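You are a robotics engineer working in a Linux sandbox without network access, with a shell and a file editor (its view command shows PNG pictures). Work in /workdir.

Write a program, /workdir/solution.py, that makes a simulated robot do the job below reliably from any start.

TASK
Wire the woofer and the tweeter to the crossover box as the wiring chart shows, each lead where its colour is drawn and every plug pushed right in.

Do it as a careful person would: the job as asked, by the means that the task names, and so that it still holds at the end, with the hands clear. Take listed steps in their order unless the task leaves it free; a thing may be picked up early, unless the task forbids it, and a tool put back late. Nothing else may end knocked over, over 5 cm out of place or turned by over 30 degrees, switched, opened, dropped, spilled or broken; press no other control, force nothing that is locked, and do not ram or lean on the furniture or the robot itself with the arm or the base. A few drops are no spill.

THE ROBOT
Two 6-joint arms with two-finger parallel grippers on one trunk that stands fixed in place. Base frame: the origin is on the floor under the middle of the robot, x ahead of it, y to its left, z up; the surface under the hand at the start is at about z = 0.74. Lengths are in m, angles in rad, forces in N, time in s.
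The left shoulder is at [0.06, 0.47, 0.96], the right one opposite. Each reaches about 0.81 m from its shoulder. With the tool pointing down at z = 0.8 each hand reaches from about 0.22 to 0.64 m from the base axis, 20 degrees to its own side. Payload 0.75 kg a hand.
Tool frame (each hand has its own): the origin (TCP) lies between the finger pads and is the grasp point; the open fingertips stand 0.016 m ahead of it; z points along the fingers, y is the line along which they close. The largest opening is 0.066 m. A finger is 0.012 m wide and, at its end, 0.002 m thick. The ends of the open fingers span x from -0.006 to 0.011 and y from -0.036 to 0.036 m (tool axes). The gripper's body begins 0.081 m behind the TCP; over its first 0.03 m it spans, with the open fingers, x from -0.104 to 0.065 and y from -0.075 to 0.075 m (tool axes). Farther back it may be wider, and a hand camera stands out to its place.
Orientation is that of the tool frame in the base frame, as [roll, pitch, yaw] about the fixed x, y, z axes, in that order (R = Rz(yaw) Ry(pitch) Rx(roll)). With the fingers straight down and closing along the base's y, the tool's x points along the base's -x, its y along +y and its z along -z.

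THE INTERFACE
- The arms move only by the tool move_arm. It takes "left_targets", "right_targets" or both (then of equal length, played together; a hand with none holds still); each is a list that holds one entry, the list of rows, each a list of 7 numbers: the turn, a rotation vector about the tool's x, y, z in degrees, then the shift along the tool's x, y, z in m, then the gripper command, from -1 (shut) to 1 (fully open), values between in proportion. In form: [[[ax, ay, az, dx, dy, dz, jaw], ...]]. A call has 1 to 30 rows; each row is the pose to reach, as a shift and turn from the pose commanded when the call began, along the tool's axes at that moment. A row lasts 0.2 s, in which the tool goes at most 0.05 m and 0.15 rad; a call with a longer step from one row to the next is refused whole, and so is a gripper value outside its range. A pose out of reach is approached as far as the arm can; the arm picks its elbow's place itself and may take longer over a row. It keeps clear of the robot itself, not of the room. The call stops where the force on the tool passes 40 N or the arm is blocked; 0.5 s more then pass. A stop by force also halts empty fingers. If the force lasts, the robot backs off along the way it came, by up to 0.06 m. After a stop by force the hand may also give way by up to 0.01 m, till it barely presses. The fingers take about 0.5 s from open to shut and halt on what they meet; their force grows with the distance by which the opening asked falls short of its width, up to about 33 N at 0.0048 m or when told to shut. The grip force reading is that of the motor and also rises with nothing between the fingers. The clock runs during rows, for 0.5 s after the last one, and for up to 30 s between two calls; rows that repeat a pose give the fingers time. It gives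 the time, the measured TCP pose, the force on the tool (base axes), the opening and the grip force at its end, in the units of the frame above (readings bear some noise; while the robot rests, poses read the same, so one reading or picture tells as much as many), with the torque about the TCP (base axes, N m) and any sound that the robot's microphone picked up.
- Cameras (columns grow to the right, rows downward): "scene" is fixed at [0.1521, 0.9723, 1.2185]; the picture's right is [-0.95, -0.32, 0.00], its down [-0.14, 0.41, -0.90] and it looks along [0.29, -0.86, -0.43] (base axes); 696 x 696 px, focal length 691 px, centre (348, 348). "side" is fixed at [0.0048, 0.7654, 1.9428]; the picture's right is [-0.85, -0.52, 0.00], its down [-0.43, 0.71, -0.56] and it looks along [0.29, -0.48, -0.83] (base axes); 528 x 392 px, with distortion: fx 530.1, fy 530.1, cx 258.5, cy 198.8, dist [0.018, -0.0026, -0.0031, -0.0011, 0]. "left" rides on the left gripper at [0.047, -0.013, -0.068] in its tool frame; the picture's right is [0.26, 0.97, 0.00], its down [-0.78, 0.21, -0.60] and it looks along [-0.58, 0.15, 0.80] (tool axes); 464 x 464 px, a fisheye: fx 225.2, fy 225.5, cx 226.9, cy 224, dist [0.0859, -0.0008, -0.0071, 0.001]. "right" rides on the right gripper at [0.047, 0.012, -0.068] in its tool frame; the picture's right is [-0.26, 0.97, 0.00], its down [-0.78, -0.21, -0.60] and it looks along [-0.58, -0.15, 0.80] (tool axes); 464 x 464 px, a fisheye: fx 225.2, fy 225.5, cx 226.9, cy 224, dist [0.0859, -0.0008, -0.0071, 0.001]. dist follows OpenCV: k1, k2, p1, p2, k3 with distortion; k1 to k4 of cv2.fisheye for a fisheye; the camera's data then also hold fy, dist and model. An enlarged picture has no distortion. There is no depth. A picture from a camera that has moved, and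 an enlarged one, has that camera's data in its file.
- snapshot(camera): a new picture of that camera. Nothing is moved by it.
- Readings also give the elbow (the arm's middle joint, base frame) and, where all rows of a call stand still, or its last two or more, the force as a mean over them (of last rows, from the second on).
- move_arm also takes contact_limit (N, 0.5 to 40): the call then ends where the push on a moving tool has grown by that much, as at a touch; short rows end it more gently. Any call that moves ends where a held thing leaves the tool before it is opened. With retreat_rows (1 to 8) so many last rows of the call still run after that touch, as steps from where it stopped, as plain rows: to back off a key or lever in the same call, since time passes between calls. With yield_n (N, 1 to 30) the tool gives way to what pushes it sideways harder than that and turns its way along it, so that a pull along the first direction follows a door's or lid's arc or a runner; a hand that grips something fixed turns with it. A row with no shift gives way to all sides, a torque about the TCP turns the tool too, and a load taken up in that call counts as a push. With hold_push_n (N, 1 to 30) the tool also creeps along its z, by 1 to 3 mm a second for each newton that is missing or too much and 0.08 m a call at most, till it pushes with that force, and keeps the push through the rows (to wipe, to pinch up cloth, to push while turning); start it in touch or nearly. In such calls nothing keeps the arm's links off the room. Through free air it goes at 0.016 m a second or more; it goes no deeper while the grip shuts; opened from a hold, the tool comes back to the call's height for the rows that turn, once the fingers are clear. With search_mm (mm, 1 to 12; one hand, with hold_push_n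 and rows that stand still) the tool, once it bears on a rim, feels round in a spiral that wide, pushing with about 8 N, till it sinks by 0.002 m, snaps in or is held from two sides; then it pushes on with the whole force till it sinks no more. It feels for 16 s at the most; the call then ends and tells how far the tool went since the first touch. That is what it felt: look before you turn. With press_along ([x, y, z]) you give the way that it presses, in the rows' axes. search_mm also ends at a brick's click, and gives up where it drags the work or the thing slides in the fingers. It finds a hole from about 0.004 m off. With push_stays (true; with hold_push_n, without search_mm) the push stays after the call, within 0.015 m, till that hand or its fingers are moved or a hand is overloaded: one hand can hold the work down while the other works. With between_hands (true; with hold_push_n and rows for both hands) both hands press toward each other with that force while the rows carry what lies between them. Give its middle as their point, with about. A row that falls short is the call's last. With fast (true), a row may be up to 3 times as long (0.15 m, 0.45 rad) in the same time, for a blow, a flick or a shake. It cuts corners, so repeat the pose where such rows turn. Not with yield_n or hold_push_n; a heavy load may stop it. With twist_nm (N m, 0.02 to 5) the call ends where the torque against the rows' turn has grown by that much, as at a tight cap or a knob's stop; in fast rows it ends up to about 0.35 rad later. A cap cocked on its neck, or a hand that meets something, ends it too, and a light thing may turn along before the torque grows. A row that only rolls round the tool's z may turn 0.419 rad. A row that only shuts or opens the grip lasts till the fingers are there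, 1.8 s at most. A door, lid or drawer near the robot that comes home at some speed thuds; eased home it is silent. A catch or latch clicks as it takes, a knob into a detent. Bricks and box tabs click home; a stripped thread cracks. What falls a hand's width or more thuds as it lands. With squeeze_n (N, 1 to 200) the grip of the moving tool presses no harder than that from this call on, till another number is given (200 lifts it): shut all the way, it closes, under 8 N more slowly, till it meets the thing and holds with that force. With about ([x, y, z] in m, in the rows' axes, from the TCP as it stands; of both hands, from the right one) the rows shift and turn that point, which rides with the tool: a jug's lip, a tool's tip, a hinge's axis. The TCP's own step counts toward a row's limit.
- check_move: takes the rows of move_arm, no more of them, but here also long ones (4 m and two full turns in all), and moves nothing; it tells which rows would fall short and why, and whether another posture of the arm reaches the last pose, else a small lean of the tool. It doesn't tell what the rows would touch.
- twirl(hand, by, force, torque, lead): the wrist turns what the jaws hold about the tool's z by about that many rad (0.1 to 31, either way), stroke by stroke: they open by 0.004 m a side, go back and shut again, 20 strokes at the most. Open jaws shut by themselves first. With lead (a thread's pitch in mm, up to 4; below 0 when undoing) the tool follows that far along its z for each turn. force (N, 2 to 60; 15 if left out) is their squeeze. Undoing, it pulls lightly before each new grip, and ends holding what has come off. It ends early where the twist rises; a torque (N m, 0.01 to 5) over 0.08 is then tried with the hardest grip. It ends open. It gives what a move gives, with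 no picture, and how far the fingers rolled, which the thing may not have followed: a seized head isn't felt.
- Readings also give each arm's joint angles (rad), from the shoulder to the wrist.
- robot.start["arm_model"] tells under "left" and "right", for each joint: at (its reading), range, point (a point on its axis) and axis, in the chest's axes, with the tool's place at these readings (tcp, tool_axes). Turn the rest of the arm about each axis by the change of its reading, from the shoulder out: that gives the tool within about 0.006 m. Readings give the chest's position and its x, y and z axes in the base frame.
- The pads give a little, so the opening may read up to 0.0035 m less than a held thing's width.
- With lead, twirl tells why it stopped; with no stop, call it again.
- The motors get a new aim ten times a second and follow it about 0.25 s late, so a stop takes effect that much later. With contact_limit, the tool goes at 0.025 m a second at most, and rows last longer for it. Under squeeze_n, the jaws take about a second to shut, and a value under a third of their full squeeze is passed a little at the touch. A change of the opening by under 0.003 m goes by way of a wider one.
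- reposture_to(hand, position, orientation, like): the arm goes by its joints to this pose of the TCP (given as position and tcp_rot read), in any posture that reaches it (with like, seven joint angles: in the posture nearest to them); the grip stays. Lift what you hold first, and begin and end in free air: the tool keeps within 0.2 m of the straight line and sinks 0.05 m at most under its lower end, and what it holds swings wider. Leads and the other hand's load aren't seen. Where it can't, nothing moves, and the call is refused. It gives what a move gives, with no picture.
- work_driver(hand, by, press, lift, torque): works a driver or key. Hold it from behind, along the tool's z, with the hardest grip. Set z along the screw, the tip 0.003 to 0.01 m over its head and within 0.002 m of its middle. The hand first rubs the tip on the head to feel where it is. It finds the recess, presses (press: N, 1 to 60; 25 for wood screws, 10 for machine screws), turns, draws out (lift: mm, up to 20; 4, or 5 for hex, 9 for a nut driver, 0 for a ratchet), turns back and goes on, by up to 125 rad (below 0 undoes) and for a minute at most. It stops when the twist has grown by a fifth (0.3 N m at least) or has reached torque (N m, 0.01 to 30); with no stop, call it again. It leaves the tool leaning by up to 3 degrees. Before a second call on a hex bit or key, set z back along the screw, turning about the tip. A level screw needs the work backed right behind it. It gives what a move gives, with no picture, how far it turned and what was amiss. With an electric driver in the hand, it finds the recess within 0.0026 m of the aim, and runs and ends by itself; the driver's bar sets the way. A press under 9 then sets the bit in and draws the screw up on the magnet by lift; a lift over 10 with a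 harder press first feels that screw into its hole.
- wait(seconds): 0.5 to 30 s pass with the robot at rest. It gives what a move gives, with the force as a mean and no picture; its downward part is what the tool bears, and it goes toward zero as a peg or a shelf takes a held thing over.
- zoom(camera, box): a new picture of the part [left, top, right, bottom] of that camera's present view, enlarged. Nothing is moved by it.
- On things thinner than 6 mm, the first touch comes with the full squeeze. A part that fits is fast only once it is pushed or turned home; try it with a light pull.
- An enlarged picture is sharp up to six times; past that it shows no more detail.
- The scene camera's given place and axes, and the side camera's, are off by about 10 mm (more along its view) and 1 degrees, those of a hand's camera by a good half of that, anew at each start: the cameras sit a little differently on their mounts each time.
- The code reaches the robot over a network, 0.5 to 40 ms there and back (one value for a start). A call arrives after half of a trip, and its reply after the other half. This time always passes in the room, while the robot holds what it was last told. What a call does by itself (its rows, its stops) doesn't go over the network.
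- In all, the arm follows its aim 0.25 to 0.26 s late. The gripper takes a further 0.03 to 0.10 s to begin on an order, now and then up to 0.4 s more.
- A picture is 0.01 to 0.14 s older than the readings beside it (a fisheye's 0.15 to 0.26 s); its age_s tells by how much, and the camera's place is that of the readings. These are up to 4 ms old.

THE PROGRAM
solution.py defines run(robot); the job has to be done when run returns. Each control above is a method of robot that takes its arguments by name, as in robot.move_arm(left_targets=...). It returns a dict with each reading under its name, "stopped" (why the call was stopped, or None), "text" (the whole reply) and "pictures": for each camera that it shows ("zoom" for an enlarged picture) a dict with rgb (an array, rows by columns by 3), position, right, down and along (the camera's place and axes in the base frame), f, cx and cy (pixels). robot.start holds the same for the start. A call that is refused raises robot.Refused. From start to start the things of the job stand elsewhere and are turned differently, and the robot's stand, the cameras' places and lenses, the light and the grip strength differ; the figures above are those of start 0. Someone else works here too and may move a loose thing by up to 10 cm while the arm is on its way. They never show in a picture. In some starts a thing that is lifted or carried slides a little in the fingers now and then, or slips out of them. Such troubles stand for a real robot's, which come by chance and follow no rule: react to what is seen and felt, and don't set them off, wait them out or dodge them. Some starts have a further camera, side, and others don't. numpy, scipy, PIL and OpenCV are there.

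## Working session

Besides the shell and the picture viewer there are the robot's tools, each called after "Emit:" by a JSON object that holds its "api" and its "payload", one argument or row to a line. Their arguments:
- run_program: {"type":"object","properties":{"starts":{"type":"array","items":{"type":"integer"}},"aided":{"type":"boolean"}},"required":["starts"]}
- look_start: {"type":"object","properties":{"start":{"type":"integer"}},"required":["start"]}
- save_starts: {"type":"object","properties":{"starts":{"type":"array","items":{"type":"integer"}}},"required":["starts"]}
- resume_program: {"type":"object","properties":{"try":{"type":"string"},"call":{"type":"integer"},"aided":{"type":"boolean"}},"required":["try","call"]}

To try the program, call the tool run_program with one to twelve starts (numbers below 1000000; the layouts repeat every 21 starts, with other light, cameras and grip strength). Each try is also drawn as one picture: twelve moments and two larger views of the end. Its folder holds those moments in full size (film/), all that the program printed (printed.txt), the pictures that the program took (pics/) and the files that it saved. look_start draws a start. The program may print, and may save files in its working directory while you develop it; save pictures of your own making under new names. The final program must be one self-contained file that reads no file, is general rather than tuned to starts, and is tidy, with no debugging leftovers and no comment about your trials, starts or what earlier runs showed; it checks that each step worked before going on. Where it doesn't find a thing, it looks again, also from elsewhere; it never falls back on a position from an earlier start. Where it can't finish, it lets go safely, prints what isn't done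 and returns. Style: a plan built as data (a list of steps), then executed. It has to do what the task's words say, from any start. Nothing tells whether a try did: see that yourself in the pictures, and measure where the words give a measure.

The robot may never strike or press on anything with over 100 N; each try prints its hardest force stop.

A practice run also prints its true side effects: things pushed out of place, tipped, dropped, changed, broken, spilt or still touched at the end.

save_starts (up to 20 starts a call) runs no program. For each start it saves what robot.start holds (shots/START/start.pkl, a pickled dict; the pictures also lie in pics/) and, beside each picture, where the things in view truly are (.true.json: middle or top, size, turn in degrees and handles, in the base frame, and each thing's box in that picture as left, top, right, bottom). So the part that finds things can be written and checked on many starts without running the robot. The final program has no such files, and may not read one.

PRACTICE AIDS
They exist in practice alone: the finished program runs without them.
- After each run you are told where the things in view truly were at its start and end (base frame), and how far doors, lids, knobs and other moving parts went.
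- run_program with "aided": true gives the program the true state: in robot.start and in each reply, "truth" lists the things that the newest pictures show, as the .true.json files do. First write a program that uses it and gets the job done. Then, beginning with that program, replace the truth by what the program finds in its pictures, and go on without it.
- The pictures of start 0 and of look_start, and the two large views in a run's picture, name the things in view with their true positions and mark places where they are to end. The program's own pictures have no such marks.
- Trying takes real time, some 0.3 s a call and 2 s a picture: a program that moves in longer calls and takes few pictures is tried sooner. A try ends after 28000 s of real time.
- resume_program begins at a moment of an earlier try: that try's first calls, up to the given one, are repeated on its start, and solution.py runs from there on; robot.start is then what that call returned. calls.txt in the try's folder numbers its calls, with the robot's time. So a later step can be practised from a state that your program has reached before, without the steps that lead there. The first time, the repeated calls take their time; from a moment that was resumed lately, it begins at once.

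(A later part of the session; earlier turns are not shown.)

```bash
cd /workdir/dev; cat d_job.py
```

```text
# ---------------------------------------------------------------- the job

CLEAR = TABLE + 0.125
NAMES = [box + pole for box in ("woofer", "LOW", "HIGH", "tweeter") for pole in (" +", " -")]
HALF_FRONTS = (0.08, 0.066, 0.066, 0.08)
BOX_TOP = 0.05
LIKELY = 0.58
AIMS = MM * np.array([[0, 0.4], [0, 1.4], [0, 0.4], [0, 2.6], [-1.5, 0.4], [1.5, 0.4], [0, -1.4]])
PATIENCE = 3000


class Job:
    """What is known of the bench, and the things that the robot does there. Sockets count from 0 at the left."""

    def __init__(self, robot):
        self.robot = robot
        self.arms = [Arm(robot, "left"), Arm(robot, "right")]
        self.working = None
        self.hold = None
        self.pairs = []
        self.chart = None
        self.loose = {colour: [] for colour in COLOURS}  # (score, pose) of the plugs on the table, the surest first
        self.missed = []  # where a plug was thought to lie and did not
        self.gaps = {}  # for each socket with a plug in it, how much of the pin shows
        self.fumbles = Counter()
        self.grips_tried = Counter()
        self.presses = Counter()
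        self.snags = Counter()

    # ------------------------------------------------------------ the bench as known

    @property
    def time(self):
        return max(arm.reply["t"] for arm in self.arms)

    def socket(self, index):
        return self.pairs[index // 2] @ pose((0, SOCKET_SIDE * (1 - 2 * (index % 2)), 0))

    def plugged(self, index):
        """The pose of the plug that sticks in a socket."""
        return self.socket(index) @ pose((-self.gaps[index], 0, 0)) @ SEATED

    def plugged_solids(self):
        return [apply(self.plugged(index), solid * [1.05, 1.3, 1.3]) for index in self.gaps for solid in PLUG_SOLIDS[:2]]

    def is_home(self, index):
        """Whether a plug is right in. One that has been pressed home again gets the benefit of the doubt."""
        return self.gaps.get(index, PIN) < (1.1 if self.presses[index] else 0.65) * MM

    def sticks_out(self, index):
        return index in self.gaps and not self.is_home(index)

    def open_sockets(self, colour):
        return [index for index in range(8) if self.chart[index] == colour and index not in self.gaps]

    def ends(self, colour):
        """The poses of a lead's plugs, as far as they are known."""
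        return ([self.plugged(index) for index in self.gaps if self.chart[index] == colour]
                + [plug for score, plug in self.loose[colour] if score >= LIKELY])

    def on_bench(self, points, margin=2 * MM):
        """Which points lie on the open table, at least so far before the boxes."""
        free = (np.abs(points[:, 1]) < 0.65) & (points[:, 0] > 0.15)
        for pair in self.pairs:
            local = apply(inv(pair), points)
            free &= (local[:, 0] < -margin) | (np.abs(local[:, 1]) > 0.11 + margin)
        return free & (points[:, 0] < max(pair[0, 3] for pair in self.pairs) + 0.06)

    def room(self, points):
        """The least distance from these points to the boxes."""
        gaps = []
        for pair, half in zip(self.pairs, HALF_FRONTS):
            x, y, z = apply(inv(pair), points).T
            gaps.append(np.max([-x, np.abs(y) - half, z - BOX_TOP], 0).min())
        return min(gaps)

    # ------------------------------------------------------------ choosing holds and places

    def socket_holds(self, index):
        """For each arm and pitch, the easiest way to push a plug into a socket; the easier ones of these."""
        holds = []
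        for arm in self.arms:
            for pitch in np.array([16, 21, 26, 31, 37]) * DEG:
                in_hand, choices = plug_in_hand(pitch), []
                for lean in np.array([0, 10, 20, 28]) * DEG * -arm.outward:
                    pushed = self.socket(index) @ pose((15 * MM, 0, 0), (lean, 0, 0)) @ SEATED @ inv(in_hand)
                    strain = max(arm.strain(shifted(pushed, by)) for by in ((0, 0, 0), (-0.03, 0, 0.075)))
                    choices.append(Hold(strain + 1.2 * pitch ** 2 + 2 * lean ** 2, arm, index, in_hand, lean))
                holds.append(easiest(choices))
        return [hold for hold in holds if hold.cost < easiest(holds).cost + 0.9]

    def best_hold(self, plug, holds, skews=(-24, -12, 12, 24)):
        """Of these holds, the easiest when the plug has first to be taken from where it lies."""
        others = [other for colour in COLOURS for other in self.ends(colour) if 1e-6 < apart(other, plug) < 0.1]
        fixed = [self.plugged(index) @ pose((x, 0, 0)) for index in self.gaps for x in (4 * MM, -14 * MM)
                 if apart(self.plugged(index), plug) < 0.15]
        ways = [(0, AJAR, 0), (0, 17 * MM, 0.25)] + [(skew * DEG, AJAR, (skew / 45) ** 2) for skew in skews]
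        choices = []
        for hold in holds:
            for skew, opening, cost in ways:
                choice = replace(hold, skew=skew, opening=opening)
                tool = choice.tool_at(plug)
                points = hand_points(tool, opening)
                choice.cost += cost + 2 * max(0, 1 - min(self.room(points), room_by_plugs(points, fixed)) / (4 * MM)) ** 2
                choice.cost += 0.3 * np.clip(1 - room_by_plugs(points, others) / (3 * MM), 0, 2) ** 2
                if not choices or choice.cost < easiest(choices).cost:
                    choice.cost += 0.7 * max(hold.arm.strain(drawn_up(tool, height)) for height in (0, 0.08)) ** 1.5
                    choices.append(choice)
        return easiest(choices)

    def moving_hold(self, plug, index):
        """A hold on the barrel, the sleeve, the pin or the cable by which to move a plug; each time another one."""
        holds = {}
        for back in np.array([2, 10, 20, -22, 34]) * MM:
            choices = [Hold(pitch ** 2, arm, index, plug_in_hand(pitch, back))
                       for arm in self.arms for pitch in np.array([3, 16, 26, 37]) * DEG]
            holds[back] = self.best_hold(plug, choices, skews=(-24, 24) * int(back == 2 * MM))
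        back = min(holds, key=lambda back: holds[back].cost + 15 * abs(back) + 0.7 * self.grips_tried[index, back])
        self.grips_tried[index, back] += 1
        return holds[back]

    def free_spot(self, hold):
        """A place before the boxes to lay the plug in the hand, clear of the other leads and handy for its socket."""
        colour, here = self.chart[hold.index], (hold.arm.tool @ hold.plug)[:3, 3]
        lines = [lead_line(*self.ends(other)) for other in COLOURS if other != colour and len(self.ends(other)) == 2]
        side = 1 if hold.index == self.chart.index(colour) else -1

        def awkwardness(spot):
            cost = 2 * np.linalg.norm(spot[:2, 3] - here[:2]) + 2 * apart(spot, self.socket(hold.index))
            cost += sum(0.6 * np.exp(-(np.linalg.norm(line - spot[:2, 3], axis=1).min() / 0.025) ** 2) for line in lines)
            for twin in self.ends(colour):
                cost += 30 * (max(0, apart(spot, twin) - 0.25) + max(0, 0.04 - side * (spot[1, 3] - twin[1, 3])))
            return cost + hold.arm.strain(shifted(spot @ inv(hold.taken), (0, 0, 0.06)))

        places = grid(self.socket(hold.index)[0, 3] + np.arange(-8, 0) * 0.022, here[1] + span(0.18, 0.03), [TABLE + HALF_WIDTH])
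        places = places[self.on_bench(places, 0.065) & ~self.on_bench(places, 0.125)]
        spots = sorted((level(place, yaw) for place in places for yaw in span(20 * DEG, 20 * DEG)), key=awkwardness)[:40]
        if not spots:
            return lying(hold.arm.tool @ hold.taken)
        holds = self.socket_holds(hold.index)
        return min(spots, key=lambda spot: awkwardness(spot) + self.best_hold(spot, holds, skews=()).cost)

    # ------------------------------------------------------------ getting about

    def park(self, arm):
        arm.travel(hand_pose((0.32, 0.44 * arm.outward, 0.97), pitch=10 * DEG), CLEAR + 0.03, FULL_OPENING)

    def use(self, arm):
        """Makes room for this arm."""
        if self.working not in (None, arm):
            self.park(self.working)
        self.working = arm
        return arm

    def clear_hands(self):
        if self.working:
            self.park(self.working)
        self.working = None

    def let_go(self):
        """After a trouble: leaves the plug in its socket or lays it down, and lifts the open hand."""
        arm, hold = self.working, self.hold
        if arm is None:
            return
        try:
            if hold:
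                arm.grip(0)
                if arm.opening > 2 * MM and not (hold.index in self.gaps and self.tip()[0] > 7 * MM):
                    self.gaps.pop(hold.index, None)
                    self.lay_down()
        finally:
            self.hold = None
            arm.grip(max(AJAR, arm.opening))
            arm.go(shifted(arm.tool, (-0.008, 0, max(0.01, CLEAR - arm.tool[2, 3]))), pace=0.02)

    # ------------------------------------------------------------ looking round

    def calibrate_cameras(self):
        for arm in self.arms:
            self.park(arm)
            for turn in (25, -50, 0):
                picture = self.robot.snapshot(camera=arm.side)["pictures"][arm.side]
                mount = calibrate_mount(picture, arm.mount, arm.opening)
                if mount is not None:
                    arm.mount = mount
                    break
                arm.go(arm.tool @ pose(turn=(0, 0, turn * DEG)))
            else:
                raise Trouble(f"the {arm.side} camera does not show its fingers")

    def find_boxes(self):
        sightings = []
        for x, places in ((0.36, (0.29, 0.07)), (0.33, (0.4, 0.17))):
            for arm in self.arms:
                for y in np.multiply(places, arm.outward):
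                    self.use(arm).travel(hand_pose((x, y, 0.88), pitch=42 * DEG), CLEAR, FULL_OPENING)
                    for side in (0.075, -0.075):
                        view = arm.look(np.array([0.52, y + side, TABLE + SOCKET_HEIGHT]), 0.26)
                        sightings += [Sighting(arm, fit) for fit in find_pairs(view)]
            if len(group_sightings(sightings)) == 4:
                break
        else:
            raise Trouble("the four pairs of sockets are not all in sight")
        self.pairs = calibrate(self.arms, sightings)
        for arm in self.arms[::-1]:
            for pair in self.pairs[::-arm.outward]:
                spot = pair @ hand_pose((-0.085, 0, 0.05), pitch=22 * DEG)
                if arm.strain(spot) < 1:
                    self.use(arm).travel(spot, CLEAR)
                    sightings += [Sighting(arm, fit) for fit in find_pairs(arm.look(pair[:3, 3] - (0, 0, 0.01), 0.14))]
        self.pairs = calibrate(self.arms, sightings)
        note("pairs", pairs=self.pairs, n=len(sightings), offsets=[a.offsets for a in self.arms])  #DEV
        if len(self.pairs) != 4 or abs(apart(*self.pairs[1:3]) - 0.128) > 0.012:
            raise Trouble("the sockets seen are not those of a crossover between two speakers")

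    def read_wiring(self):
        crossover = upright((self.pairs[1] + self.pairs[2]) / 2)
        for arm in sorted(self.arms, key=lambda arm: -arm.outward * crossover[1, 3]):
            for back, yaw in ((0.14, 0), (0.2, 8), (0.2, -8)):
                spot = crossover @ hand_pose((-back, -0.02 * arm.outward, 0.14), (yaw - 5 * arm.outward) * DEG, 35 * DEG)
                self.use(arm).travel(spot, CLEAR, FULL_OPENING)
                self.chart = read_chart(arm.look(apply(crossover, (0.25, 0, 0.13)), 0.48), crossover)
                if self.chart:
                    return
        raise Trouble("the wiring chart could not be read")

    def doubt(self, colour, plug):
        """What speaks against a plug there: it was missed there before, or would lie in a box, far aside or off its lead."""
        aside = not self.pairs[3][1, 3] - 0.15 < plug[1, 3] < self.pairs[0][1, 3] + 0.15
        in_box = self.room(plug[None, :3, 3]) < 3.5 * MM
        too_far = any(apart(plug, self.plugged(index)) > CABLE_LENGTH + 0.06 for index in self.gaps if self.chart[index] == colour)
        return 0.1 * sum(apart(plug, spot) < 0.02 for spot in self.missed) + 0.2 * (aside or in_box) + too_far

    def note_plugs(self, view, colours):
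        """Adds what a view shows to the loose plugs."""
        view.hidden += hull_mask(view, self.plugged_solids(), 1)
        found = find_plugs(view, colours, self.on_bench)
        note("plugs", found=[(c, s, f.pose, f.share) for c, s, f in found], fits=[(f.pose, f.points, f.good, f.seen) for _, _, f in found])  #DEV
        for colour in colours:
            fresh = [(score - self.doubt(colour, fit.pose), lying(fit.pose)) for seen, score, fit in found if seen == colour]
            kept = []
            for score, plug in sorted(fresh + self.loose[colour], key=lambda entry: -entry[0]):
                if score > 0.45 and all(np.linalg.norm(apply(inv(other), plug[:3, 3]) / (3, 1, 1)) > 0.011 for _, other in kept):
                    kept.append((score, plug))
            self.loose[colour] = kept[:len(self.open_sockets(colour))]

    def find_leads(self, colours=tuple(COLOURS), near=0.5):
        """Looks the table over, beginning near that y, till the loose plugs of these colours are found."""

        def lacking(sure):
            return [c for c in colours if sum(score > sure for score, _ in self.loose[c]) < len(self.open_sockets(c))]

        self.loose.update({colour: [] for colour in colours})
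        for x, pitch, places in ((0.31, 12, (0.06, 0.24, 0.42)), (0.38, 20, (0.0, 0.15, 0.33)), (0.27, 2, (0.13, 0.33, 0.53))):
            for y in sorted(set(places) | set(np.negative(places)), key=lambda y: abs(y - near)):
                arm = self.use(self.arms[int(y < 0)])
                arm.travel(hand_pose((x, y, 0.92), pitch=pitch * DEG), CLEAR, FULL_OPENING)
                self.note_plugs(arm.look(), lacking(0.8))
                if not lacking(0.65):
                    break
            note("loose", loose=self.loose)  #DEV
            if not lacking(LIKELY):
                return
        if lacking(0):
            raise Trouble(f"not all {' and '.join(lacking(0))} plugs are in sight")

    def plug_for(self, index):
        """Where the plug for a socket lies: of a lead's two, the left one goes to the left socket."""
        colour = self.chart[index]
        if len(self.loose[colour]) < len(self.open_sockets(colour)):
            self.find_leads([colour], self.socket(index)[1, 3])
        return sorted((plug for _, plug in self.loose[colour]), key=lambda T: -T[1, 3])[self.open_sockets(colour).index(index)]

    def sight_pair(self, arm, index):
        """Finds the pair with this socket again, from farther off if need be, and goes with it if it has moved."""
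        for reach, size in ((8 * MM, 0.125), (45 * MM, 0.22), (0.11, 0.36), (8 * MM, 0.14)):
            pair = self.pairs[index // 2]
            view = arm.look(apply(pair, (-0.008, 0, -0.008)), size)
            fingers = view.hidden
            in_hand = [apply(arm.tool @ self.hold.plug, solid) for solid in PLUG_SOLIDS] if self.hold else []
< truncated lines 283-363 >
... fingers."""
        length = np.clip(plug[0, 3] - self.socket(index)[0, 3] + 0.21, 0, 0.048)
        pixels = view.project(apply(plug, grid(span(36 * MM, MM), [0], [4 * MM])))
        for colour in COLOURS:
            slack = CABLE_LENGTH - sum(apart(plug, end @ pose((-0.025, 0, 0))) for end in self.ends(colour))
            shows = np.nan_to_num(sample(view.tint(colour) * (view.hidden < 0.5), pixels))
            if not self.open_sockets(colour) and slack > 0 and shows[:36].max() >= max(0.5, shows[36:].max()):
                length = min(length, max(0, slack - 0.03) / 1.6)
        return -length * (plug[:3, 0] if plug[0, 0] > 0.5 else np.eye(3)[0])

    def grasp(self, plug, hold):
        """Takes a plug off the table. The fingers come down shut, so that no other lead gets between them."""
        arm, colour = self.use(hold.arm), self.chart[hold.index]
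        note("hold", index=hold.index, cost=hold.cost, side=hold.arm.side, plug=hold.plug, lean=hold.lean, skew=hold.skew, opening=hold.opening, at=plug)  #DEV
        if hold.cost > 4:
            raise Trouble(f"no hand can take the {colour} plug as it lies")
        arm.travel(drawn_up(hold.tool_at(plug), 0.07), CLEAR, 2 * MM)
        arm.go(drawn_up(hold.tool_at(plug), 0.019), pace=0.015, rest=1)
        arm.grip(hold.opening)
        seen, view = self.follow_plug(arm, colour, plug, 8 * MM)
        arm.go(drawn_up(hold.tool_at(lying(seen)), 0.014), rest=2 * (hold.opening < AJAR))
        for _ in range(4):
            tool, sag = hold.tool_at(lying(seen)), arm.sag
            if abs(yaw_of(inv(plug) @ seen)) > 12 * DEG and self.room(hand_points(tool, hold.opening)) < 0:
                raise Trouble(f"the {colour} plug has been turned")
            arm.go(tool, pace=0.007, free=False)
            landed = arm.force[2] > 6
            if landed:
                arm.relax(sag)
            seen, view = self.follow_plug(arm, colour, seen, 4 * MM)
            miss = (inv(lying(seen)) @ arm.tool @ hold.taken)[:3, 3]
            if np.all(np.abs(miss) < MM * np.array([2.5, 2.5, 3.5 if landed else 1.8])):
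                break
        if np.abs(miss).max() > 5 * MM:
            raise Trouble(f"the fingers do not get round the {colour} plug")
        self.hold, hold.plug = hold, squared_up(inv(arm.tool) @ seen)
        arm.grip(0)
        if arm.opening < 2 * MM:
            raise Trouble(f"the fingers have missed the {colour} plug")
        self.loose[colour] = [entry for entry in self.loose[colour] if entry[1] is not plug]
        back = self.way_back(view, lying(seen), hold.index)
        note("back", back=back)  #DEV
        arm.go(*(shifted(arm.tool, share * back + (0, 0, up)) for share, up in ((0.12, 0.004), (0.85, 0.008), (1, 0.045))), pace=0.012)

    def put_down(self, spot):
        arm, colour = self.hold.arm, self.chart[self.hold.index]
        tool = spot @ inv(self.hold.taken)
        arm.go(shifted(tool, (0, 0, 0.03)), rest=1)
        arm.go(shifted(tool, (0, 0, 2 * MM)), pace=0.008, rest=0)
        self.hold = None
        self.loose[colour] = (self.loose[colour] + [(LIKELY, spot)])[:len(self.open_sockets(colour))]
        arm.grip(AJAR)
        arm.go(drawn_up(arm.tool, 0.05), pace=0.015, rest=0)

    def carry(self, goal, height):
        """Carries the plug in the hand a little at a time. If a lead pulls at it, goes back and puts it down."""
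        hold, arm, path = self.hold, self.hold.arm, [self.hold.arm.tool]
        for corner in arm.route(goal, height):
            path += between(path[-1], corner, 0.04, 0.5)
        for count, tool in enumerate(path[1:]):
            arm.go(tool, rest=0, free=False)
            note("tug", tug=arm.tug, force=arm.force)  #DEV
            if arm.tug > 8 + 4 * self.snags[hold.index]:
                self.snags[hold.index] += 1
                spots = [lying(T @ hold.taken) for T in path[:max(count, 1)]]
                spots = spots[:1] + [spot for spot in spots if self.on_bench(spot[None, :3, 3], 0.06)]
                arm.go(path[len(spots) - 1], free=False)
                self.put_down(spots[-1])
                raise Trouble(f"a lead pulls at the {self.chart[hold.index]} plug")

    def lay_down(self):
        """Lays the plug in the hand at a free place."""
        hold, arm = self.hold, self.hold.arm
        if self.tip()[0] > -0.03:
            arm.go(arm.tool @ pose(-0.035 * hold.plug[:3, 0]), pace=0.012, rest=0)
        spot = self.free_spot(hold)
        note("lay", spot=spot, at=arm.tool @ hold.plug)  #DEV
        self.carry(spot @ inv(hold.taken), TABLE + 0.085)
        self.put_down(spot)

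    def check_hold(self):
        """Sees that the plug is in the hand, and how it sits there."""
        arm, colour = self.hold.arm, self.chart[self.hold.index]
        if not 9 * MM < arm.opening < 14.5 * MM:
            raise Trouble(f"the fingers are {arm.opening / MM:.0f} mm apart, which is not the width of a plug")
        guess = arm.tool @ squared_up(self.hold.plug)
        view = arm.look(apply(guess, (3 * MM, 0, 0)), 0.07)
        fit = fit_plug(view, colour, guess, [1.5 * MM, 0.3 * MM, 0.7 * MM, 2 * DEG, 1.5 * DEG, 0.7 * DEG])
        if fit.share < 0.75 or abs(fit.change[4]) > 2.5 * DEG:
            fit = track_plug(view, colour, guess, grid(span(8 * MM, MM), [0], span(3 * MM, MM)),
                             grid([0], span(25 * DEG, 5 * DEG), [0]), [4 * MM, 0.3 * MM, 1.5 * MM, 2 * DEG, 8 * DEG, 0.7 * DEG])
        note("fit", what="hold", fits=[(fit.pose, fit.points, fit.good, fit.seen)], held=inv(arm.tool) @ fit.pose, share=fit.share, cov=fit.covariance, change=fit.change, pose=fit.pose, colour=colour)  #DEV
        if fit.share < 0.5:
            raise Trouble(f"the {colour} plug does not show between the fingers as it should")
        self.hold.plug = inv(arm.tool) @ fit.pose

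    def take(self, index):
        """Takes the plug for a socket. One that lies badly, or has just been fumbled, is first moved to a better place."""
        plug, holds = self.come_over(index), self.socket_holds(index)
        self.fumbles[index] += 1
        for moves in range(2):
            fumbled = moves == 0 and self.fumbles[index] % 2 == 0
            if fumbled or self.best_hold(plug, holds).cost > easiest(holds).cost + 1.5 + moves:
                self.grasp(plug, self.moving_hold(plug, index))
                self.lay_down()
                plug = self.come_over(index)
        self.grasp(plug, self.best_hold(plug, holds))
        self.check_hold()
        if abs((inv(self.hold.taken) @ self.hold.plug)[0, 3]) > 7 * MM:
            raise Trouble(f"the fingers hold the {self.chart[index]} plug too near an end")
        self.fumbles[index] = 0

    # ------------------------------------------------------------ plugging in

    def tool_for(self, *tip):
        """The tool's pose that has the pin along the socket's axis, with its tip there in the socket's frame."""
        return self.socket(self.hold.index) @ pose(tip - TIP, (self.hold.lean, 0, 0)) @ inv(self.hold.plug)

    def tip(self):
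        return apply(inv(self.socket(self.hold.index)) @ self.hold.arm.tool @ self.hold.plug, TIP)

    def finger_room(self, tool):
        return self.room(hand_points(tool, 2 * HALF_WIDTH))

    def run_up(self, depths, aim):
        """Steps along the axis through free air; gives the force that the joints' friction shows meanwhile."""
        arm, forces = self.hold.arm, []
        for depth in depths:
            arm.go(self.tool_for(depth, *aim), pace=0.006, gain=0.7)
            note("step", what="run", tip=self.tip(), force=arm.force)  #DEV
            forces.append(arm.force)
        return np.mean(forces[-3:], 0)

    def push(self, aim, drag):
        """Pushes the plug in step by step till it has snapped home, giving way sideways once the pin is in.

        Gives how much of the pin is thought to show then, or None if the pin has met the socket's rim.
        """
        arm, axes = self.hold.arm, self.socket(self.hold.index)[:3, :3]
        sag, heading = arm.sag, arm.heading
        tip, load, owed, since_snap = self.tip(), np.zeros(3), 0, 0
        try:
            for _ in range(30):
                entered = tip[0] > 4 * MM
                if entered and np.all(arm.heading[:3] == heading[:3]):
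                    arm.give_way(axes @ (np.clip(load, -5, 5) * (0, 0.9, 1.3)))
                arm.go(self.tool_for(tip[0] + 2.5 * MM, *(tip[1:] if entered else aim)), pace=0.006, gain=0.8, free=False)
                gained, tip = self.tip()[0] - tip[0], self.tip()
                load = axes.T @ (arm.force - drag)
                owed += 2.5 * MM - gained
                since_snap += since_snap > 0 or "snap" in (arm.reply.get("heard") or "")
                note("step", what="push", tip=tip, force=load, owed=owed)  #DEV
                if since_snap > 3 or (since_snap > 1 and load[0] < -12):
                    break
                if since_snap == 0 and tip[0] < 7 * MM and owed > (5.5 if tip[0] < 3.2 * MM else 10) * MM:
                    return None
                too_hard = load[0] < -26 or (tip[0] > PIN and np.linalg.norm(arm.force) > 30)
                if too_hard or (since_snap == 0 and tip[0] > PIN + 7 * MM) or self.finger_room(arm.tool) < 0:
                    break
            return 0 if since_snap else max(2 * MM, PIN - tip[0])
        finally:
            arm.relax(sag)

    def put_in(self):
        arm, index = self.hold.arm, self.hold.index
        self.carry(self.tool_for(-0.035, 0, 0.075), CLEAR)
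        for aim in AIMS:
            arm.go(self.tool_for(-0.022, 0, 0.075), self.tool_for(0.002, 0, 0.075))
            self.sight_pair(arm, index)
            arm.go(self.tool_for(-0.024, 0, 0.065), self.tool_for(-0.03, *aim), self.tool_for(-0.02, *aim), pace=0.02)
            self.check_hold()
            half_in = self.tool_for(PIN / 2, 0, 0)
            if self.finger_room(half_in) < 2 * MM or arm.strain(half_in) > self.hold.cost + 1:
                raise Trouble(f"the {self.chart[index]} plug has slid too far in the fingers")
            drag = self.run_up(MM * np.array([-14, -9, -5, -2]), aim)
            self.gaps[index] = PIN / 2
            gap = self.push(aim, drag)
            if gap is not None:
                return self.leave(gap)
            arm.go(self.tool_for(-0.02, *self.tip()[1:]), pace=0.008, rest=0)
            del self.gaps[index]
        raise Trouble(f"the {self.chart[index]} plug does not find the socket {NAMES[index]}")

    def leave(self, gap):
        """Lets go of a plug in its socket, and looks how far it is in."""
        arm, index = self.hold.arm, self.hold.index
        self.hold, self.gaps[index] = None, gap
        arm.grip(AJAR)
        arm.go(shifted(arm.tool, (-0.004, 0, 0.025)), pace=0.015, rest=0)
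        arm.go(shifted(arm.tool, (-0.002, 0, 0.035)), opening=FULL_OPENING, rest=3)
        self.measure_gap(self.sight_pair(arm, index), index)

    def take_in_socket(self, index):
        """Takes hold of a plug that sticks in its socket; gives the force that the joints' friction shows."""
        hold, depth = easiest(self.socket_holds(index)), PIN - self.gaps[index]
        arm, self.hold = self.use(hold.arm), hold
        arm.travel(self.tool_for(depth - 0.012, 0, 0.03), CLEAR - 0.02, AJAR, rest=1)
        arm.go(self.tool_for(depth - 0.012, 0, 0), pace=0.01, rest=0)
        drag = self.run_up(depth + MM * np.array([-7, -3, 0]), (0, 0))
        hold.plug = hold.plug @ pose((depth - self.tip()[0], 0, 0))
        arm.grip(0)
        return drag

    def press_home(self, index):
        self.presses[index] += 1
        gap = self.push((0, 0), self.take_in_socket(index))
        self.leave(self.gaps[index] if gap is None else gap)

    def pull_out(self, index):
        """Draws a plug that will not go right in out again, and lays it down."""
        self.presses[index] = 0
        self.take_in_socket(index)
        self.hold.arm.go(self.tool_for(-0.02, 0, 0), pace=0.004)
        self.check_hold()
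        del self.gaps[index]
        self.lay_down()

    # ------------------------------------------------------------ the steps

    def connect(self, index):
        """Sees to it that the plug which the chart shows at a socket is right in."""
        if self.sticks_out(index):
            self.inspect(index)
        if self.gaps.get(index, 0) > 2 * MM and self.presses[index] >= 4:
            self.pull_out(index)
        if index not in self.gaps:
            self.take(index)
            self.put_in()
        for _ in range(2):
            if self.sticks_out(index):
                self.press_home(index)
        if not self.is_home(index):
            raise Trouble(f"the {self.chart[index]} plug is not right in the socket {NAMES[index]}")

    def wiring_steps(self):
        lies = [self.plug_for(index) for index in range(8)]
        goals = [self.socket(index) @ SEATED for index in range(8)]
        return [Step(f"the {self.chart[index]} plug in {NAMES[index]}", self.connect, (index,))
                for index in wiring_order(self.chart, lies, goals)]


# ---------------------------------------------------------------- the plan

Step = namedtuple("Step", "name action arguments", defaults=[()])


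def execute(job, plan, tries):
    """Runs the steps, each up to so many times; gives those that did not work."""
    failed = []
    for step in plan:
        for _ in range(tries if job.time < PATIENCE else 1):
            try:
                note("step", what="begin", name=step.name)  #DEV
                step.action(*step.arguments)
                break
            except (Trouble, job.robot.Refused) as trouble:
                print(f"{step.name}: {trouble}")
                note("trouble", text=f"{step.name}: {trouble}")  #DEV
                try:
                    job.let_go()
                except (Trouble, job.robot.Refused) as trouble:
                    print(f"letting go: {trouble}")
                    note("trouble", text=f"letting go: {trouble}")  #DEV
        else:
            failed.append(step)
    return failed


def run(robot):
    job = Job(robot)
    survey = [Step("the hand cameras", job.calibrate_cameras), Step("the boxes", job.find_boxes),
              Step("the chart", job.read_wiring), Step("the leads", job.find_leads)]
    if not any(execute(job, [step], 3) for step in survey):
        wiring = job.wiring_steps()
        checks = [Step(f"a look at {NAMES[index][:-2]}", job.inspect, (index, index + 1)) for index in (6, 4, 2, 0)]
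        for _ in range(3):
            execute(job, wiring, 4)
            execute(job, checks, 2)
            if all(map(job.is_home, range(8))) or job.time > PATIENCE:
                break
    execute(job, [Step("the hands clear", job.clear_hands)], 2)
    undone = [NAMES[index] for index in range(8) if not job.is_home(index)]
    print("Not done: the plugs for " + ", ".join(undone) if undone else "All eight plugs are right in.")
```

```bash
cd /workdir/dev; cat b_arm.py c_bench.py
```

```text
# ---------------------------------------------------------------- an arm

JOINTS = [0, 1, 3, 4, 5, 6]
FRICTION = np.array([2.5, 16, 6.5, 2, 3, 2]) * 1e-3
STIFFNESS = np.array([170, 265, 300, 70, 150, 30])
FULL_OPENING = 66 * MM
WRIST = 0.2
HAND_DOWN = np.diag([-1.0, 1, -1, 1])


def hand_pose(position, yaw=0.0, pitch=0.0, lean=0.0):
    """The fingers down, then pitched ahead, leant about the heading, and turned to it."""
    return level(position, yaw) @ pose(turn=(lean, 0, 0)) @ pose(turn=(0, -pitch, 0)) @ HAND_DOWN


def shifted(T, by):
    return pose(by) @ T


def drawn_up(tool, height):
    """The tool, drawn back along its fingers till it is that much higher."""
    return tool @ pose((0, 0, height / tool[2, 2]))


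def jaw_for(opening):
    return float(min(1, 2 * opening / FULL_OPENING - 1))


def between(start, goal, pace, turn_pace):
    """Even steps from start (left out) to goal."""
    shift, turn = goal[:3, 3] - start[:3, 3], turn_of(inv(start) @ goal)
    count = max(1, int(np.ceil(max(np.linalg.norm(shift) / pace, np.linalg.norm(turn) / turn_pace))))
    return [shifted(start @ pose(turn=turn * k / count), shift * k / count) for k in range(1, count + 1)]


class Arm:
    """An arm with its camera. Poses are the tool's true ones, as far as the joints' offsets are known."""

    def __init__(self, robot, side):
        self.robot, self.side = robot, side
        self.outward = 1 if side == "left" else -1
        model, chest = robot.start["arm_model"][side], np.array(robot.start["chest position"])
        self.zero = np.array(model["at"])[JOINTS]
        self.limits = np.array(model["range"])[JOINTS]
        self.points = np.array(model["point"])[JOINTS] + chest
        self.axes = unit(np.array(model["axis"])[JOINTS])
        self.tool_zero = pose(model["tcp"] + chest, Rotation.from_matrix(np.transpose(model["tool_axes"])).as_rotvec())
        turn = Rotation.from_euler("xyz", [-36.6, 0, 90 - 14.8 * self.outward], degrees=True)
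        self.mount = pose(MM * np.array([47.4, -12.5 * self.outward, -67.5]), turn.as_rotvec())
        self.lens = View(robot.start["pictures"][side], np.eye(4))
        self.offsets = np.zeros(6)
        self.sag = np.zeros(6)
        self.friction = FRICTION.copy()
        self.heading = np.zeros(6)
        self.jaw = 1.0
        self.take(robot.start)
        self.command = self.read_pose

    def forward(self, angles):
        """The tool's pose at these joint angles, and its Jacobian."""
        T, axes, points = np.eye(4), [], []
        for axis, point, angle in zip(self.axes, self.points, angles - self.zero):
            axes.append(T[:3, :3] @ axis)
            points.append(apply(T, point))
            link = pose(turn=axis * angle)
            link[:3, 3] = point - link[:3, :3] @ point
            T = T @ link
        T = T @ self.tool_zero
        return T, np.r_[np.cross(axes, T[:3, 3] - points).T, np.transpose(axes)]

    def inverse(self, goal, angles):
        """The joint angles for a pose, sought from the given ones."""
        for _ in range(30):
            T, slope = self.forward(angles)
            miss = np.r_[goal[:3, 3] - T[:3, 3], turn_of(goal @ inv(T))]
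            if np.abs(miss).max() < 1e-5:
                break
            step = np.linalg.solve(slope.T @ slope + 1e-5 * np.eye(6), slope.T @ miss)
            angles = angles + step / max(1, np.abs(step).max() / 0.4)
        return angles

    def take(self, reply):
        self.reply = reply
        turn = Rotation.from_euler("xyz", reply[self.side + "_tcp_rot"])
        self.read_pose = pose(reply[self.side + "_position"], turn.as_rotvec())
        self.read = self.inverse(self.read_pose, np.array(reply[self.side + "_joint angles"])[JOINTS])
        self.opening = reply[self.side + "_grip_width"]

    @property
    def tool(self):
        return self.forward(self.read + self.offsets)[0]

    @property
    def force(self):
        return np.array(self.reply.get(self.side + "_mean force", self.reply[self.side + "_wrist_force"]))

    @property
    def tug(self):
        """How hard something pulls at the tool, beyond what the joints' friction shows along the arm."""
        along = unit(self.read_pose[:3, 3] - self.points[1])
        return np.linalg.norm(self.force - np.clip(self.force @ along, -8, 8) * along)

    def send(self, commands, rest=0):
        """Plays commanded poses, then rests for so many rows."""
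        path = [self.command]
        for command in commands:
            path += between(path[-1], command, 0.045, 0.135)
        path = path[1:] + path[-1:] * rest
        for first in range(0, len(path), 30):
            steps = [inv(self.command) @ T for T in path[first:first + 30]]
            rows = [[*(turn_of(T) / DEG).tolist(), *T[:3, 3].tolist(), self.jaw] for T in steps]
            self.take(self.robot.move_arm(**{self.side + "_targets": [rows]}))
            self.command = self.command @ steps[-1]
            note("send", side=self.side, command=self.command, read=self.read, reply=self.reply, n=len(rows))  #DEV
            if self.reply["stopped"]:
                self.command, self.heading = self.read_pose, np.zeros(6)
                raise Trouble(f"the {self.side} arm {self.reply['stopped']}")
            if "out of reach" in self.reply["text"]:
                self.command = self.forward(self.read + self.sag + self.heading * self.friction)[0]
                raise Trouble(f"the {self.side} arm fell short")

    def orders(self, goals, pace):
        """The commands that lead through the goals, each joint led by as much as friction holds it back."""
        angles, at, commands = self.read + self.offsets, self.tool, []
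        for goal in goals:
            for T in between(at, goal, pace, max(3 * pace, 0.03)):
                before, angles = angles, self.inverse(T, angles)
                self.heading = np.where(np.abs(angles - before) > 4e-4, np.sign(angles - before), self.heading)
                led = angles - self.offsets + self.sag + self.heading * self.friction
                commands.append(self.forward(np.clip(led, *(self.limits + (0.03, -0.03)).T))[0])
            at = goal
        return commands

    def go(self, *goals, opening=None, pace=0.03, rest=2, gain=1.0, free=True):
        """Moves along straight lines through the goals, and learns that share of how far the joints lag."""
        if opening is not None:
            self.jaw = jaw_for(opening)
        heading, read = self.heading, self.read
        self.send(self.orders(goals, pace), rest)
        if free and abs(self.force[2]) > 13:
            what = "bears on something" if self.force[2] > 0 else "is held down"
            self.relax(self.sag)
            raise Trouble(f"the {self.side} hand {what}")
        lag = self.inverse(self.command, self.read) - self.read
        short = (lag - self.sag) * self.heading - self.friction
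        if np.abs(self.read - read).max() < 0.03:
            learnt = self.friction + (heading * self.heading < 0) * short * [0.1, 0.4, 0.2, 0.1, 0.1, 0.1]
            self.friction = np.clip(learnt, FRICTION / 2, FRICTION * 1.6)
        self.sag = self.sag + gain * (lag - self.heading * self.friction - self.sag)
        note("go", side=self.side, goal=goals[-1], tool=self.tool, heading=self.heading, lag=lag, friction=self.friction, want=self.inverse(goals[-1], self.read + self.offsets) - self.offsets, read=self.read, sag=self.sag)  #DEV

    def give_way(self, load):
        """Eases the joints' lead by as much as takes this load off the tool."""
        self.sag = self.sag + self.forward(self.read)[1][:3].T @ load / STIFFNESS

    def relax(self, sag):
        """Stops pressing: the arm stays where it is, with the sag that it had in free air."""
        self.sag, self.heading = sag, np.zeros(6)
        self.send([self.forward(self.read + sag)[0]], 1)

    def posture(self, goal):
        """The joint angles for a pose, with the elbow up and the wrist bent down."""
        way = apply(goal, (0, 0, -WRIST)) - self.points[1]
        waist = -self.outward * np.arctan2(way[1], way[0])
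        roll = waist + self.outward * np.arctan2(-goal[0, 1], goal[1, 1])
        angles = self.inverse(goal, np.array([waist, 0.3, 1.5, 0, 1.1, roll]))
        return (angles + np.pi) % (2 * np.pi) - np.pi

    def strain(self, goal):
        """0 for a pose that the arm takes with ease, over 1 for one that it should not try."""
        stretch = (np.linalg.norm(apply(goal, (0, 0, -WRIST)) - self.points[1]) - 0.55) / 0.045
        if stretch > 1.3:
            return (2 * stretch) ** 2
        angles = self.posture(goal) - self.offsets
        room = np.minimum(angles - self.limits[:, 0], self.limits[:, 1] - angles).min()
        return max(0, stretch, (0.5 - angles[4]) / 0.35, (0.3 - room) / 0.25, (0.13 - room) / 0.05) ** 2

    def route(self, goal, height):
        """The poses that lead up to that height and across to above the goal, turning the way that the joints can."""
        start = self.tool
        first, last = (shifted(T, (0, 0, max(0, height - T[2, 3]))) for T in (start, goal))
        goals = [first]
        if np.linalg.norm(turn_of(inv(start) @ goal)) > 0.6:
            for share in (0.25, 0.5, 0.75):
                goals.append(self.forward((self.read + self.offsets) * (1 - share) + self.posture(last) * share)[0])
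                goals[-1][:3, 3] = first[:3, 3] * (1 - share) + last[:3, 3] * share
        return goals + [last]

    def travel(self, goal, height, opening=None, rest=2):
        """Goes up to that height, across, and down to the goal."""
        goals = self.route(goal, height)
        if apart(self.tool, goals[-1]) > 0.1 and goal[2, 3] < height - 0.02:
            self.go(*goals, opening=opening, rest=1)
            goals = []
        self.go(*goals, goal, opening=opening, rest=rest)

    def grip(self, opening):
        self.jaw = jaw_for(opening)
        self.send([self.command], 2)

    def look(self, at=None, size=0.0):
        """A new view from the hand's camera, enlarged to size about a point if one is given."""
        place = self.tool @ self.mount
        if at is None:
            picture = self.robot.snapshot(camera=self.side)["pictures"][self.side]
        else:
            half = np.clip(self.lens.focal[0] * size / 2 / np.linalg.norm(at - place[:3, 3]), 40, 150)
            middle = np.clip(self.lens.pixels(apply(inv(place), at)), half, len(self.lens.rgb) - half)
            box = np.r_[middle - half, middle + half].round().astype(int).tolist()
            picture = self.robot.zoom(camera=self.side, box=box)["pictures"]["zoom"]
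        view = View(picture, place)
        view.hidden += hull_mask(view, finger_solids(self.tool, self.opening), 1)
        note("look", side=self.side, view=view, tool=self.tool, read=self.read, opening=self.opening, mount=self.mount, offsets=self.offsets)  #DEV
        return view


# ---------------------------------------------------------------- the boxes


def upright(T):
    """The pose of a pair of sockets, set level and at its known height."""
    return level([*T[:2, 3], TABLE + SOCKET_HEIGHT], yaw_of(T))


class Sighting:
    """A pair of sockets as one arm saw it."""

    def __init__(self, arm, fit):
        self.arm, self.read, self.from_tool = arm, arm.read, inv(arm.tool) @ fit.pose
        self.distance = np.linalg.norm(self.from_tool[:3, 3])
        floor = np.diag(np.r_[[0.5 * MM] * 3, [0.15 * DEG] * 3] ** 2)
        self.weight = np.linalg.cholesky(np.linalg.inv(fit.covariance + floor)).T

    @property
    def pose(self):
        return self.arm.forward(self.read + self.arm.offsets)[0] @ self.from_tool


def group_sightings(sightings):
    """The sightings in groups of one pair each, from left to right. The nearest ones found the groups."""
    groups = []
    for sighting in sorted(sightings, key=lambda s: s.distance):
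        gaps = [abs(group[0].pose[1, 3] - sighting.pose[1, 3]) for group in groups]
        if min(gaps, default=1) < 0.06:
            groups[np.argmin(gaps)].append(sighting)
        elif min(gaps, default=1) > 0.08 and sighting.distance < 0.33 and len(groups) < 4:
            groups.append([sighting])
    return sorted(groups, key=lambda group: -group[0].pose[1, 3])


def calibrate(arms, sightings):
    """Sets the joints' offsets so that all sightings agree; gives the pairs from left to right."""
    groups = group_sightings(sightings)
    weights = np.array([s.weight for group in groups for s in group])

    def unpack(x):
        for arm, offsets in zip(arms, x[:12].reshape(2, 6)):
            arm.offsets = offsets
        return [level([px, py, TABLE + SOCKET_HEIGHT], yaw) for px, py, yaw in x[12:].reshape(-1, 3)]

    def misses(x):
        gaps = np.array([inv(pair) @ s.pose for pair, group in zip(unpack(x), groups) for s in group])
        gaps = np.c_[gaps[:, :3, 3], Rotation.from_matrix(gaps[:, :3, :3]).as_rotvec()]
        return np.r_[np.einsum("nij,nj->ni", weights, gaps).ravel(), x[:12] / 0.03]

    first = [arm.offsets for arm in arms] + [[*g[0].pose[:2, 3], yaw_of(g[0].pose)] for g in groups]
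    return unpack(least_squares(misses, np.concatenate(first), x_scale=0.01, loss="soft_l1", f_scale=2, ftol=1e-3).x)


# ---------------------------------------------------------------- holds and leads

CABLE_LENGTH = 0.33
AJAR = 25 * MM
SEATED = pose((-FRONT, 0, 0))
HAND_BODY = MM * np.array([[x, side * y, -81] for x, y in ((-104, 25), (-20, 75), (20, 75), (65, 25)) for side in (1, -1)])


@dataclass
class Hold:
    """How the plug for a socket is taken and held."""
    cost: float
    arm: Arm
    index: int
    taken: np.ndarray  # its pose in the tool frame as meant; plug is that as last seen
    lean: float = 0.0  # its roll in the socket
    skew: float = 0.0  # how far the shutting fingers turn it on the table
    opening: float = AJAR

    def __post_init__(self):
        self.plug = self.taken

    def tool_at(self, plug):
        return plug @ pose(turn=(0, 0, self.skew)) @ inv(self.taken)


def easiest(holds):
    return min(holds, key=lambda hold: hold.cost)


def plug_in_hand(pitch, back=2 * MM):
    """A plug's pose in the frame of a tool that takes it from the table at this pitch, so far behind its middle."""
    pad = np.array([3.4 * MM, 0, 16 * MM - (5.6 * MM - 5.2 * MM * np.sin(pitch)) / np.cos(pitch)])
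    return pose(pad) @ inv(hand_pose((-back, 0, 0), pitch=pitch))


def squared_up(plug):
    """A plug's pose in the tool frame once the shut fingers have set it straight."""
    return pose(plug[:3, 3] * [1, 0, 1]) @ inv(hand_pose((0, 0, 0), pitch=np.arctan2(plug[2, 0], -plug[0, 0])))


def lying(T):
    """The pose of a plug, set flat on the table."""
    return level([*T[:2, 3], TABLE + HALF_WIDTH], yaw_of(T))


def hand_points(tool, opening):
    """Points all over the fingers and the body of a hand."""
    fingers = finger_solids(tool, opening)
    between_corners = [(share * solid[:, None] + (1 - share) * solid[None]).reshape(-1, 3)
                       for solid in fingers[:2] for share in (0.15, 0.3, 0.45)]
    return np.concatenate([*between_corners, *fingers[2:], apply(tool, HAND_BODY)])


def room_by_plugs(points, plugs):
    """The least distance from these points to the barrels of these plugs."""
    gaps = [1.0]
    for plug in plugs:
        x, y, z = apply(inv(plug), points).T
        gaps.append(np.linalg.norm([x - np.clip(x, -0.016, 0.011), y, z], axis=0).min() - HALF_WIDTH)
    return min(gaps)


def lead_line(first, second):
    """Where a lead with its plugs at these poses will lie, seen from above."""
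    t = np.linspace(0, 1, 60)[:, None]
    weights = np.c_[(1 - t) ** 3, 3 * t * (1 - t) ** 2, 3 * t ** 2 * (1 - t), t ** 3]
    for bulge in np.arange(0.035, 0.3, 0.005):
        knots = [apply(T, (-back, 0, 0)) for T, back in ((first, 0.025), (first, bulge), (second, bulge), (second, 0.025))]
        cable = weights @ knots
        if np.linalg.norm(np.diff(cable, axis=0), axis=1).sum() > CABLE_LENGTH - 0.01:
            break
    plugs = [apply(T, np.outer(span(25 * MM, 5 * MM), (1, 0, 0))) for T in (first, second)]
    return np.concatenate([cable, *plugs])[:, :2]


def wiring_order(chart, lies, goals):
    """The sockets in the order in which the leads get least in the way of the plugs still to be taken."""
    ends = {colour: [index for index in range(8) if chart[index] == colour] for colour in COLOURS}

    @cache
    def hindrance(index, colour, placed):
        line = lead_line(*(goals[end] if end in placed else lies[end] for end in ends[colour]))
        nearest = np.linalg.norm(line - lies[index][:2, 3], axis=1).min()
        return np.exp(-(nearest / 0.035) ** 2) if placed else 0.5 * np.exp(-(nearest / 0.015) ** 2)

    @cache
    def best(done):
        choices = []
        for rank, index in enumerate(sorted(set(range(8)) - done)):
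            cost = 0.02 * rank + sum(hindrance(index, colour, done & frozenset(ends[colour]))
                                     for colour in COLOURS if colour != chart[index])
            for twin in set(ends[chart[index]]) - done - {index}:
                uncrossed = (goals[index][1, 3] - lies[twin][1, 3]) * np.sign(twin - index)
                cost += 3 * max(0, apart(goals[index], lies[twin]) - 0.22) + 1.5 * np.clip(1 - uncrossed / 0.06, 0, 1.5)
            later, order = best(done | {index})
            choices.append((cost + later, [index] + order))
        return min(choices, default=(0, []))

    return best(frozenset())[1]
```

```bash
cd /workdir/dev; sed -n 275,372p d_job.py
```

```text
    def sight_pair(self, arm, index):
        """Finds the pair with this socket again, from farther off if need be, and goes with it if it has moved."""
        for reach, size in ((8 * MM, 0.125), (45 * MM, 0.22), (0.11, 0.36), (8 * MM, 0.14)):
            pair = self.pairs[index // 2]
            view = arm.look(apply(pair, (-0.008, 0, -0.008)), size)
            fingers = view.hidden
            in_hand = [apply(arm.tool @ self.hold.plug, solid) for solid in PLUG_SOLIDS] if self.hold else []
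            view.hidden = fingers + hull_mask(view, self.plugged_solids() + in_hand, 2)
            steps = span(reach, 1.5 * MM if reach < 0.02 else 2.5 * MM)
            moves = grid(steps, steps, span(2 * MM * (reach < 0.02), 2 * MM), span(8 * DEG * (reach > 0.02), 4 * DEG))
            poses = [pair @ level(move[:3], move[3]) for move in moves]
            scores = np.concatenate([pair_scores(view, part) for part in np.array_split(poses, len(poses) // 2000 + 1)])
            fit = fit_pair(view, poses[np.argmax(scores)], [5 * MM, 5 * MM, 2 * MM, 0.5 * DEG, 0.5 * DEG, 2 * DEG])
            note("fit", what="pair", fits=[(fit.pose, fit.points, fit.good, fit.seen)], change=np.r_[(inv(pair) @ fit.pose)[:3, 3], turn_of(inv(pair) @ fit.pose)], share=fit.share, cov=fit.covariance, score=scores.max(), pose=fit.pose, index=index)  #DEV
            view.hidden = fingers
            plain = fit.share > 0.6 and fit.good.sum() >= (45 if fit.share < 0.85 or reach > 0.02 else 22)
            as_known = fit.share > 0.4 and fit.good.sum() >= 22 and scores.max() > 0.35 and apart(pair, fit.pose) < 2 * MM
            if not plain and not as_known:
                arm.go(shifted(arm.tool, (-0.015, 0, 0) if self.hold else (0, 0, 0.02)))
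                continue
            moved = upright(fit.pose) @ inv(upright(pair))
            if index // 2 in (1, 2):
                self.pairs[3 - index // 2] = moved @ self.pairs[3 - index // 2]
            self.pairs[index // 2] = fit.pose
            if apart(pair, fit.pose) < 0.02:
                return view
            arm.travel(moved @ arm.tool, CLEAR)
        raise Trouble(f"the socket {NAMES[index]} is not in sight")

    def measure_gap(self, view, index):
        """Notes how much of the pin still shows at a socket, or that no plug is in it."""
        view.hidden += hull_mask(view, [apply(self.socket(index), ring(0, 12.5))])
        fit = track_plug(view, self.chart[index], self.socket(index) @ SEATED, grid(np.arange(-14, 2) * MM, [0], [0]),
                         [(0, 0, 0)], [10 * MM, 0.4 * MM, 0.4 * MM, 10 * DEG, 1.5 * DEG, 1.5 * DEG], pin=False)
        note("fit", what="gap", fits=[(fit.pose, fit.points, fit.good, fit.seen)], change=fit.change, share=fit.share, index=index)  #DEV
        if fit.share > 0.55:
            self.gaps[index] = max(0, -fit.change[0])
        elif fit.share < 0.3:
            self.gaps.pop(index, None)

    def inspect(self, *indices):
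        """Looks at sockets of one pair from above."""
        hold = easiest(self.socket_holds(indices[0]))
        spot = self.socket(indices[0]) @ pose(turn=(hold.lean, 0, 0)) @ SEATED @ inv(hold.plug)
        aside = np.mean([self.socket(index)[:3, 3] for index in indices], 0) - self.socket(indices[0])[:3, 3]
        self.use(hold.arm).travel(shifted(spot, aside + (-0.006, 0, 0.07)), CLEAR, FULL_OPENING)
        view = self.sight_pair(hold.arm, indices[0])
        for index in indices:
            self.measure_gap(view, index)

    # ------------------------------------------------------------ taking a plug

    def come_over(self, index):
        """Brings a hand over the plug for a socket, and gives the plug's pose as seen from there."""
        colour, holds = self.chart[index], self.socket_holds(index)
        for _ in range(4):
            plug = self.plug_for(index)
            taker, facing = self.best_hold(plug, holds).arm, level(plug[:3, 3], np.clip(yaw_of(plug), -0.7, 0.7))
            spots = [(arm, facing @ hand_pose((-0.08 * pitch, 0, 0.115), pitch=pitch), pitch)
                     for arm in self.arms for pitch in np.array([16, 26, 37]) * DEG]
            arm, spot, _ = min(spots, key=lambda s: s[0].strain(s[1]) + 0.7 * (s[0] is not taker) + s[2] ** 2)
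            self.use(arm).travel(spot, CLEAR, FULL_OPENING)
            self.loose = {c: [(min(score, LIKELY), T) for score, T in found if apart(T, plug) > 0.05]
                          for c, found in self.loose.items()}
            self.note_plugs(arm.look(plug[:3, 3], 0.26), [c for c in COLOURS if self.open_sockets(c)])
            if all(apart(T, plug) > 0.03 for _, T in self.loose[colour]):
                self.missed.append(plug)
            elif len(self.loose[colour]) == len(self.open_sockets(colour)) and apart(self.plug_for(index), plug) < 0.03:
                return self.plug_for(index)
        raise Trouble(f"the {colour} plug could not be made out")

    def follow_plug(self, arm, colour, plug, reach):
        """The pose of a plug on the table, and its view from close by. It may lie tilted, or have been turned."""
        view = arm.look(plug[:3, 3], 0.075 + 2 * reach)
        fit = track_plug(view, colour, plug, grid(span(reach, MM), span(reach, MM), [0]),
                         grid([0], [0], span(9 * DEG, 3 * DEG)), [reach, reach, 1.2 * MM, 3 * DEG, 1.5 * DEG, 6 * DEG])
        if fit.share < 0.75:
            wide = track_plug(view, colour, lying(plug), grid(span(12 * MM, 1.5 * MM), span(12 * MM, 1.5 * MM), [0, 4 * MM]),
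                              grid([0], span(14 * DEG, 7 * DEG), span(30 * DEG, 5 * DEG)),
                              [12 * MM, 12 * MM, 3 * MM, 3 * DEG, 10 * DEG, 20 * DEG])
            fit = wide if wide.share > fit.share + 0.08 else fit
        note("fit", what="follow", fits=[(fit.pose, fit.points, fit.good, fit.seen)], share=fit.share, change=fit.change, pose=fit.pose, colour=colour)  #DEV
        if fit.share < 0.5:
            raise Trouble(f"the {colour} plug is not where it lay")
        return fit.pose, view

    def way_back(self, view, plug, index):
        """The shift that gets a plug out from under other leads, short of pulling on a finished one behind the fingers."""
        length = np.clip(plug[0, 3] - self.socket(index)[0, 3] + 0.21, 0, 0.048)
        pixels = view.project(apply(plug, grid(span(36 * MM, MM), [0], [4 * MM])))
        for colour in COLOURS:
            slack = CABLE_LENGTH - sum(apart(plug, end @ pose((-0.025, 0, 0))) for end in self.ends(colour))
            shows = np.nan_to_num(sample(view.tint(colour) * (view.hidden < 0.5), pixels))
            if not self.open_sockets(colour) and slack > 0 and shows[:36].max() >= max(0.5, shows[36:].max()):
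                length = min(length, max(0, slack - 0.03) / 1.6)
        return -length * (plug[:3, 0] if plug[0, 0] > 0.5 else np.eye(3)[0])
```

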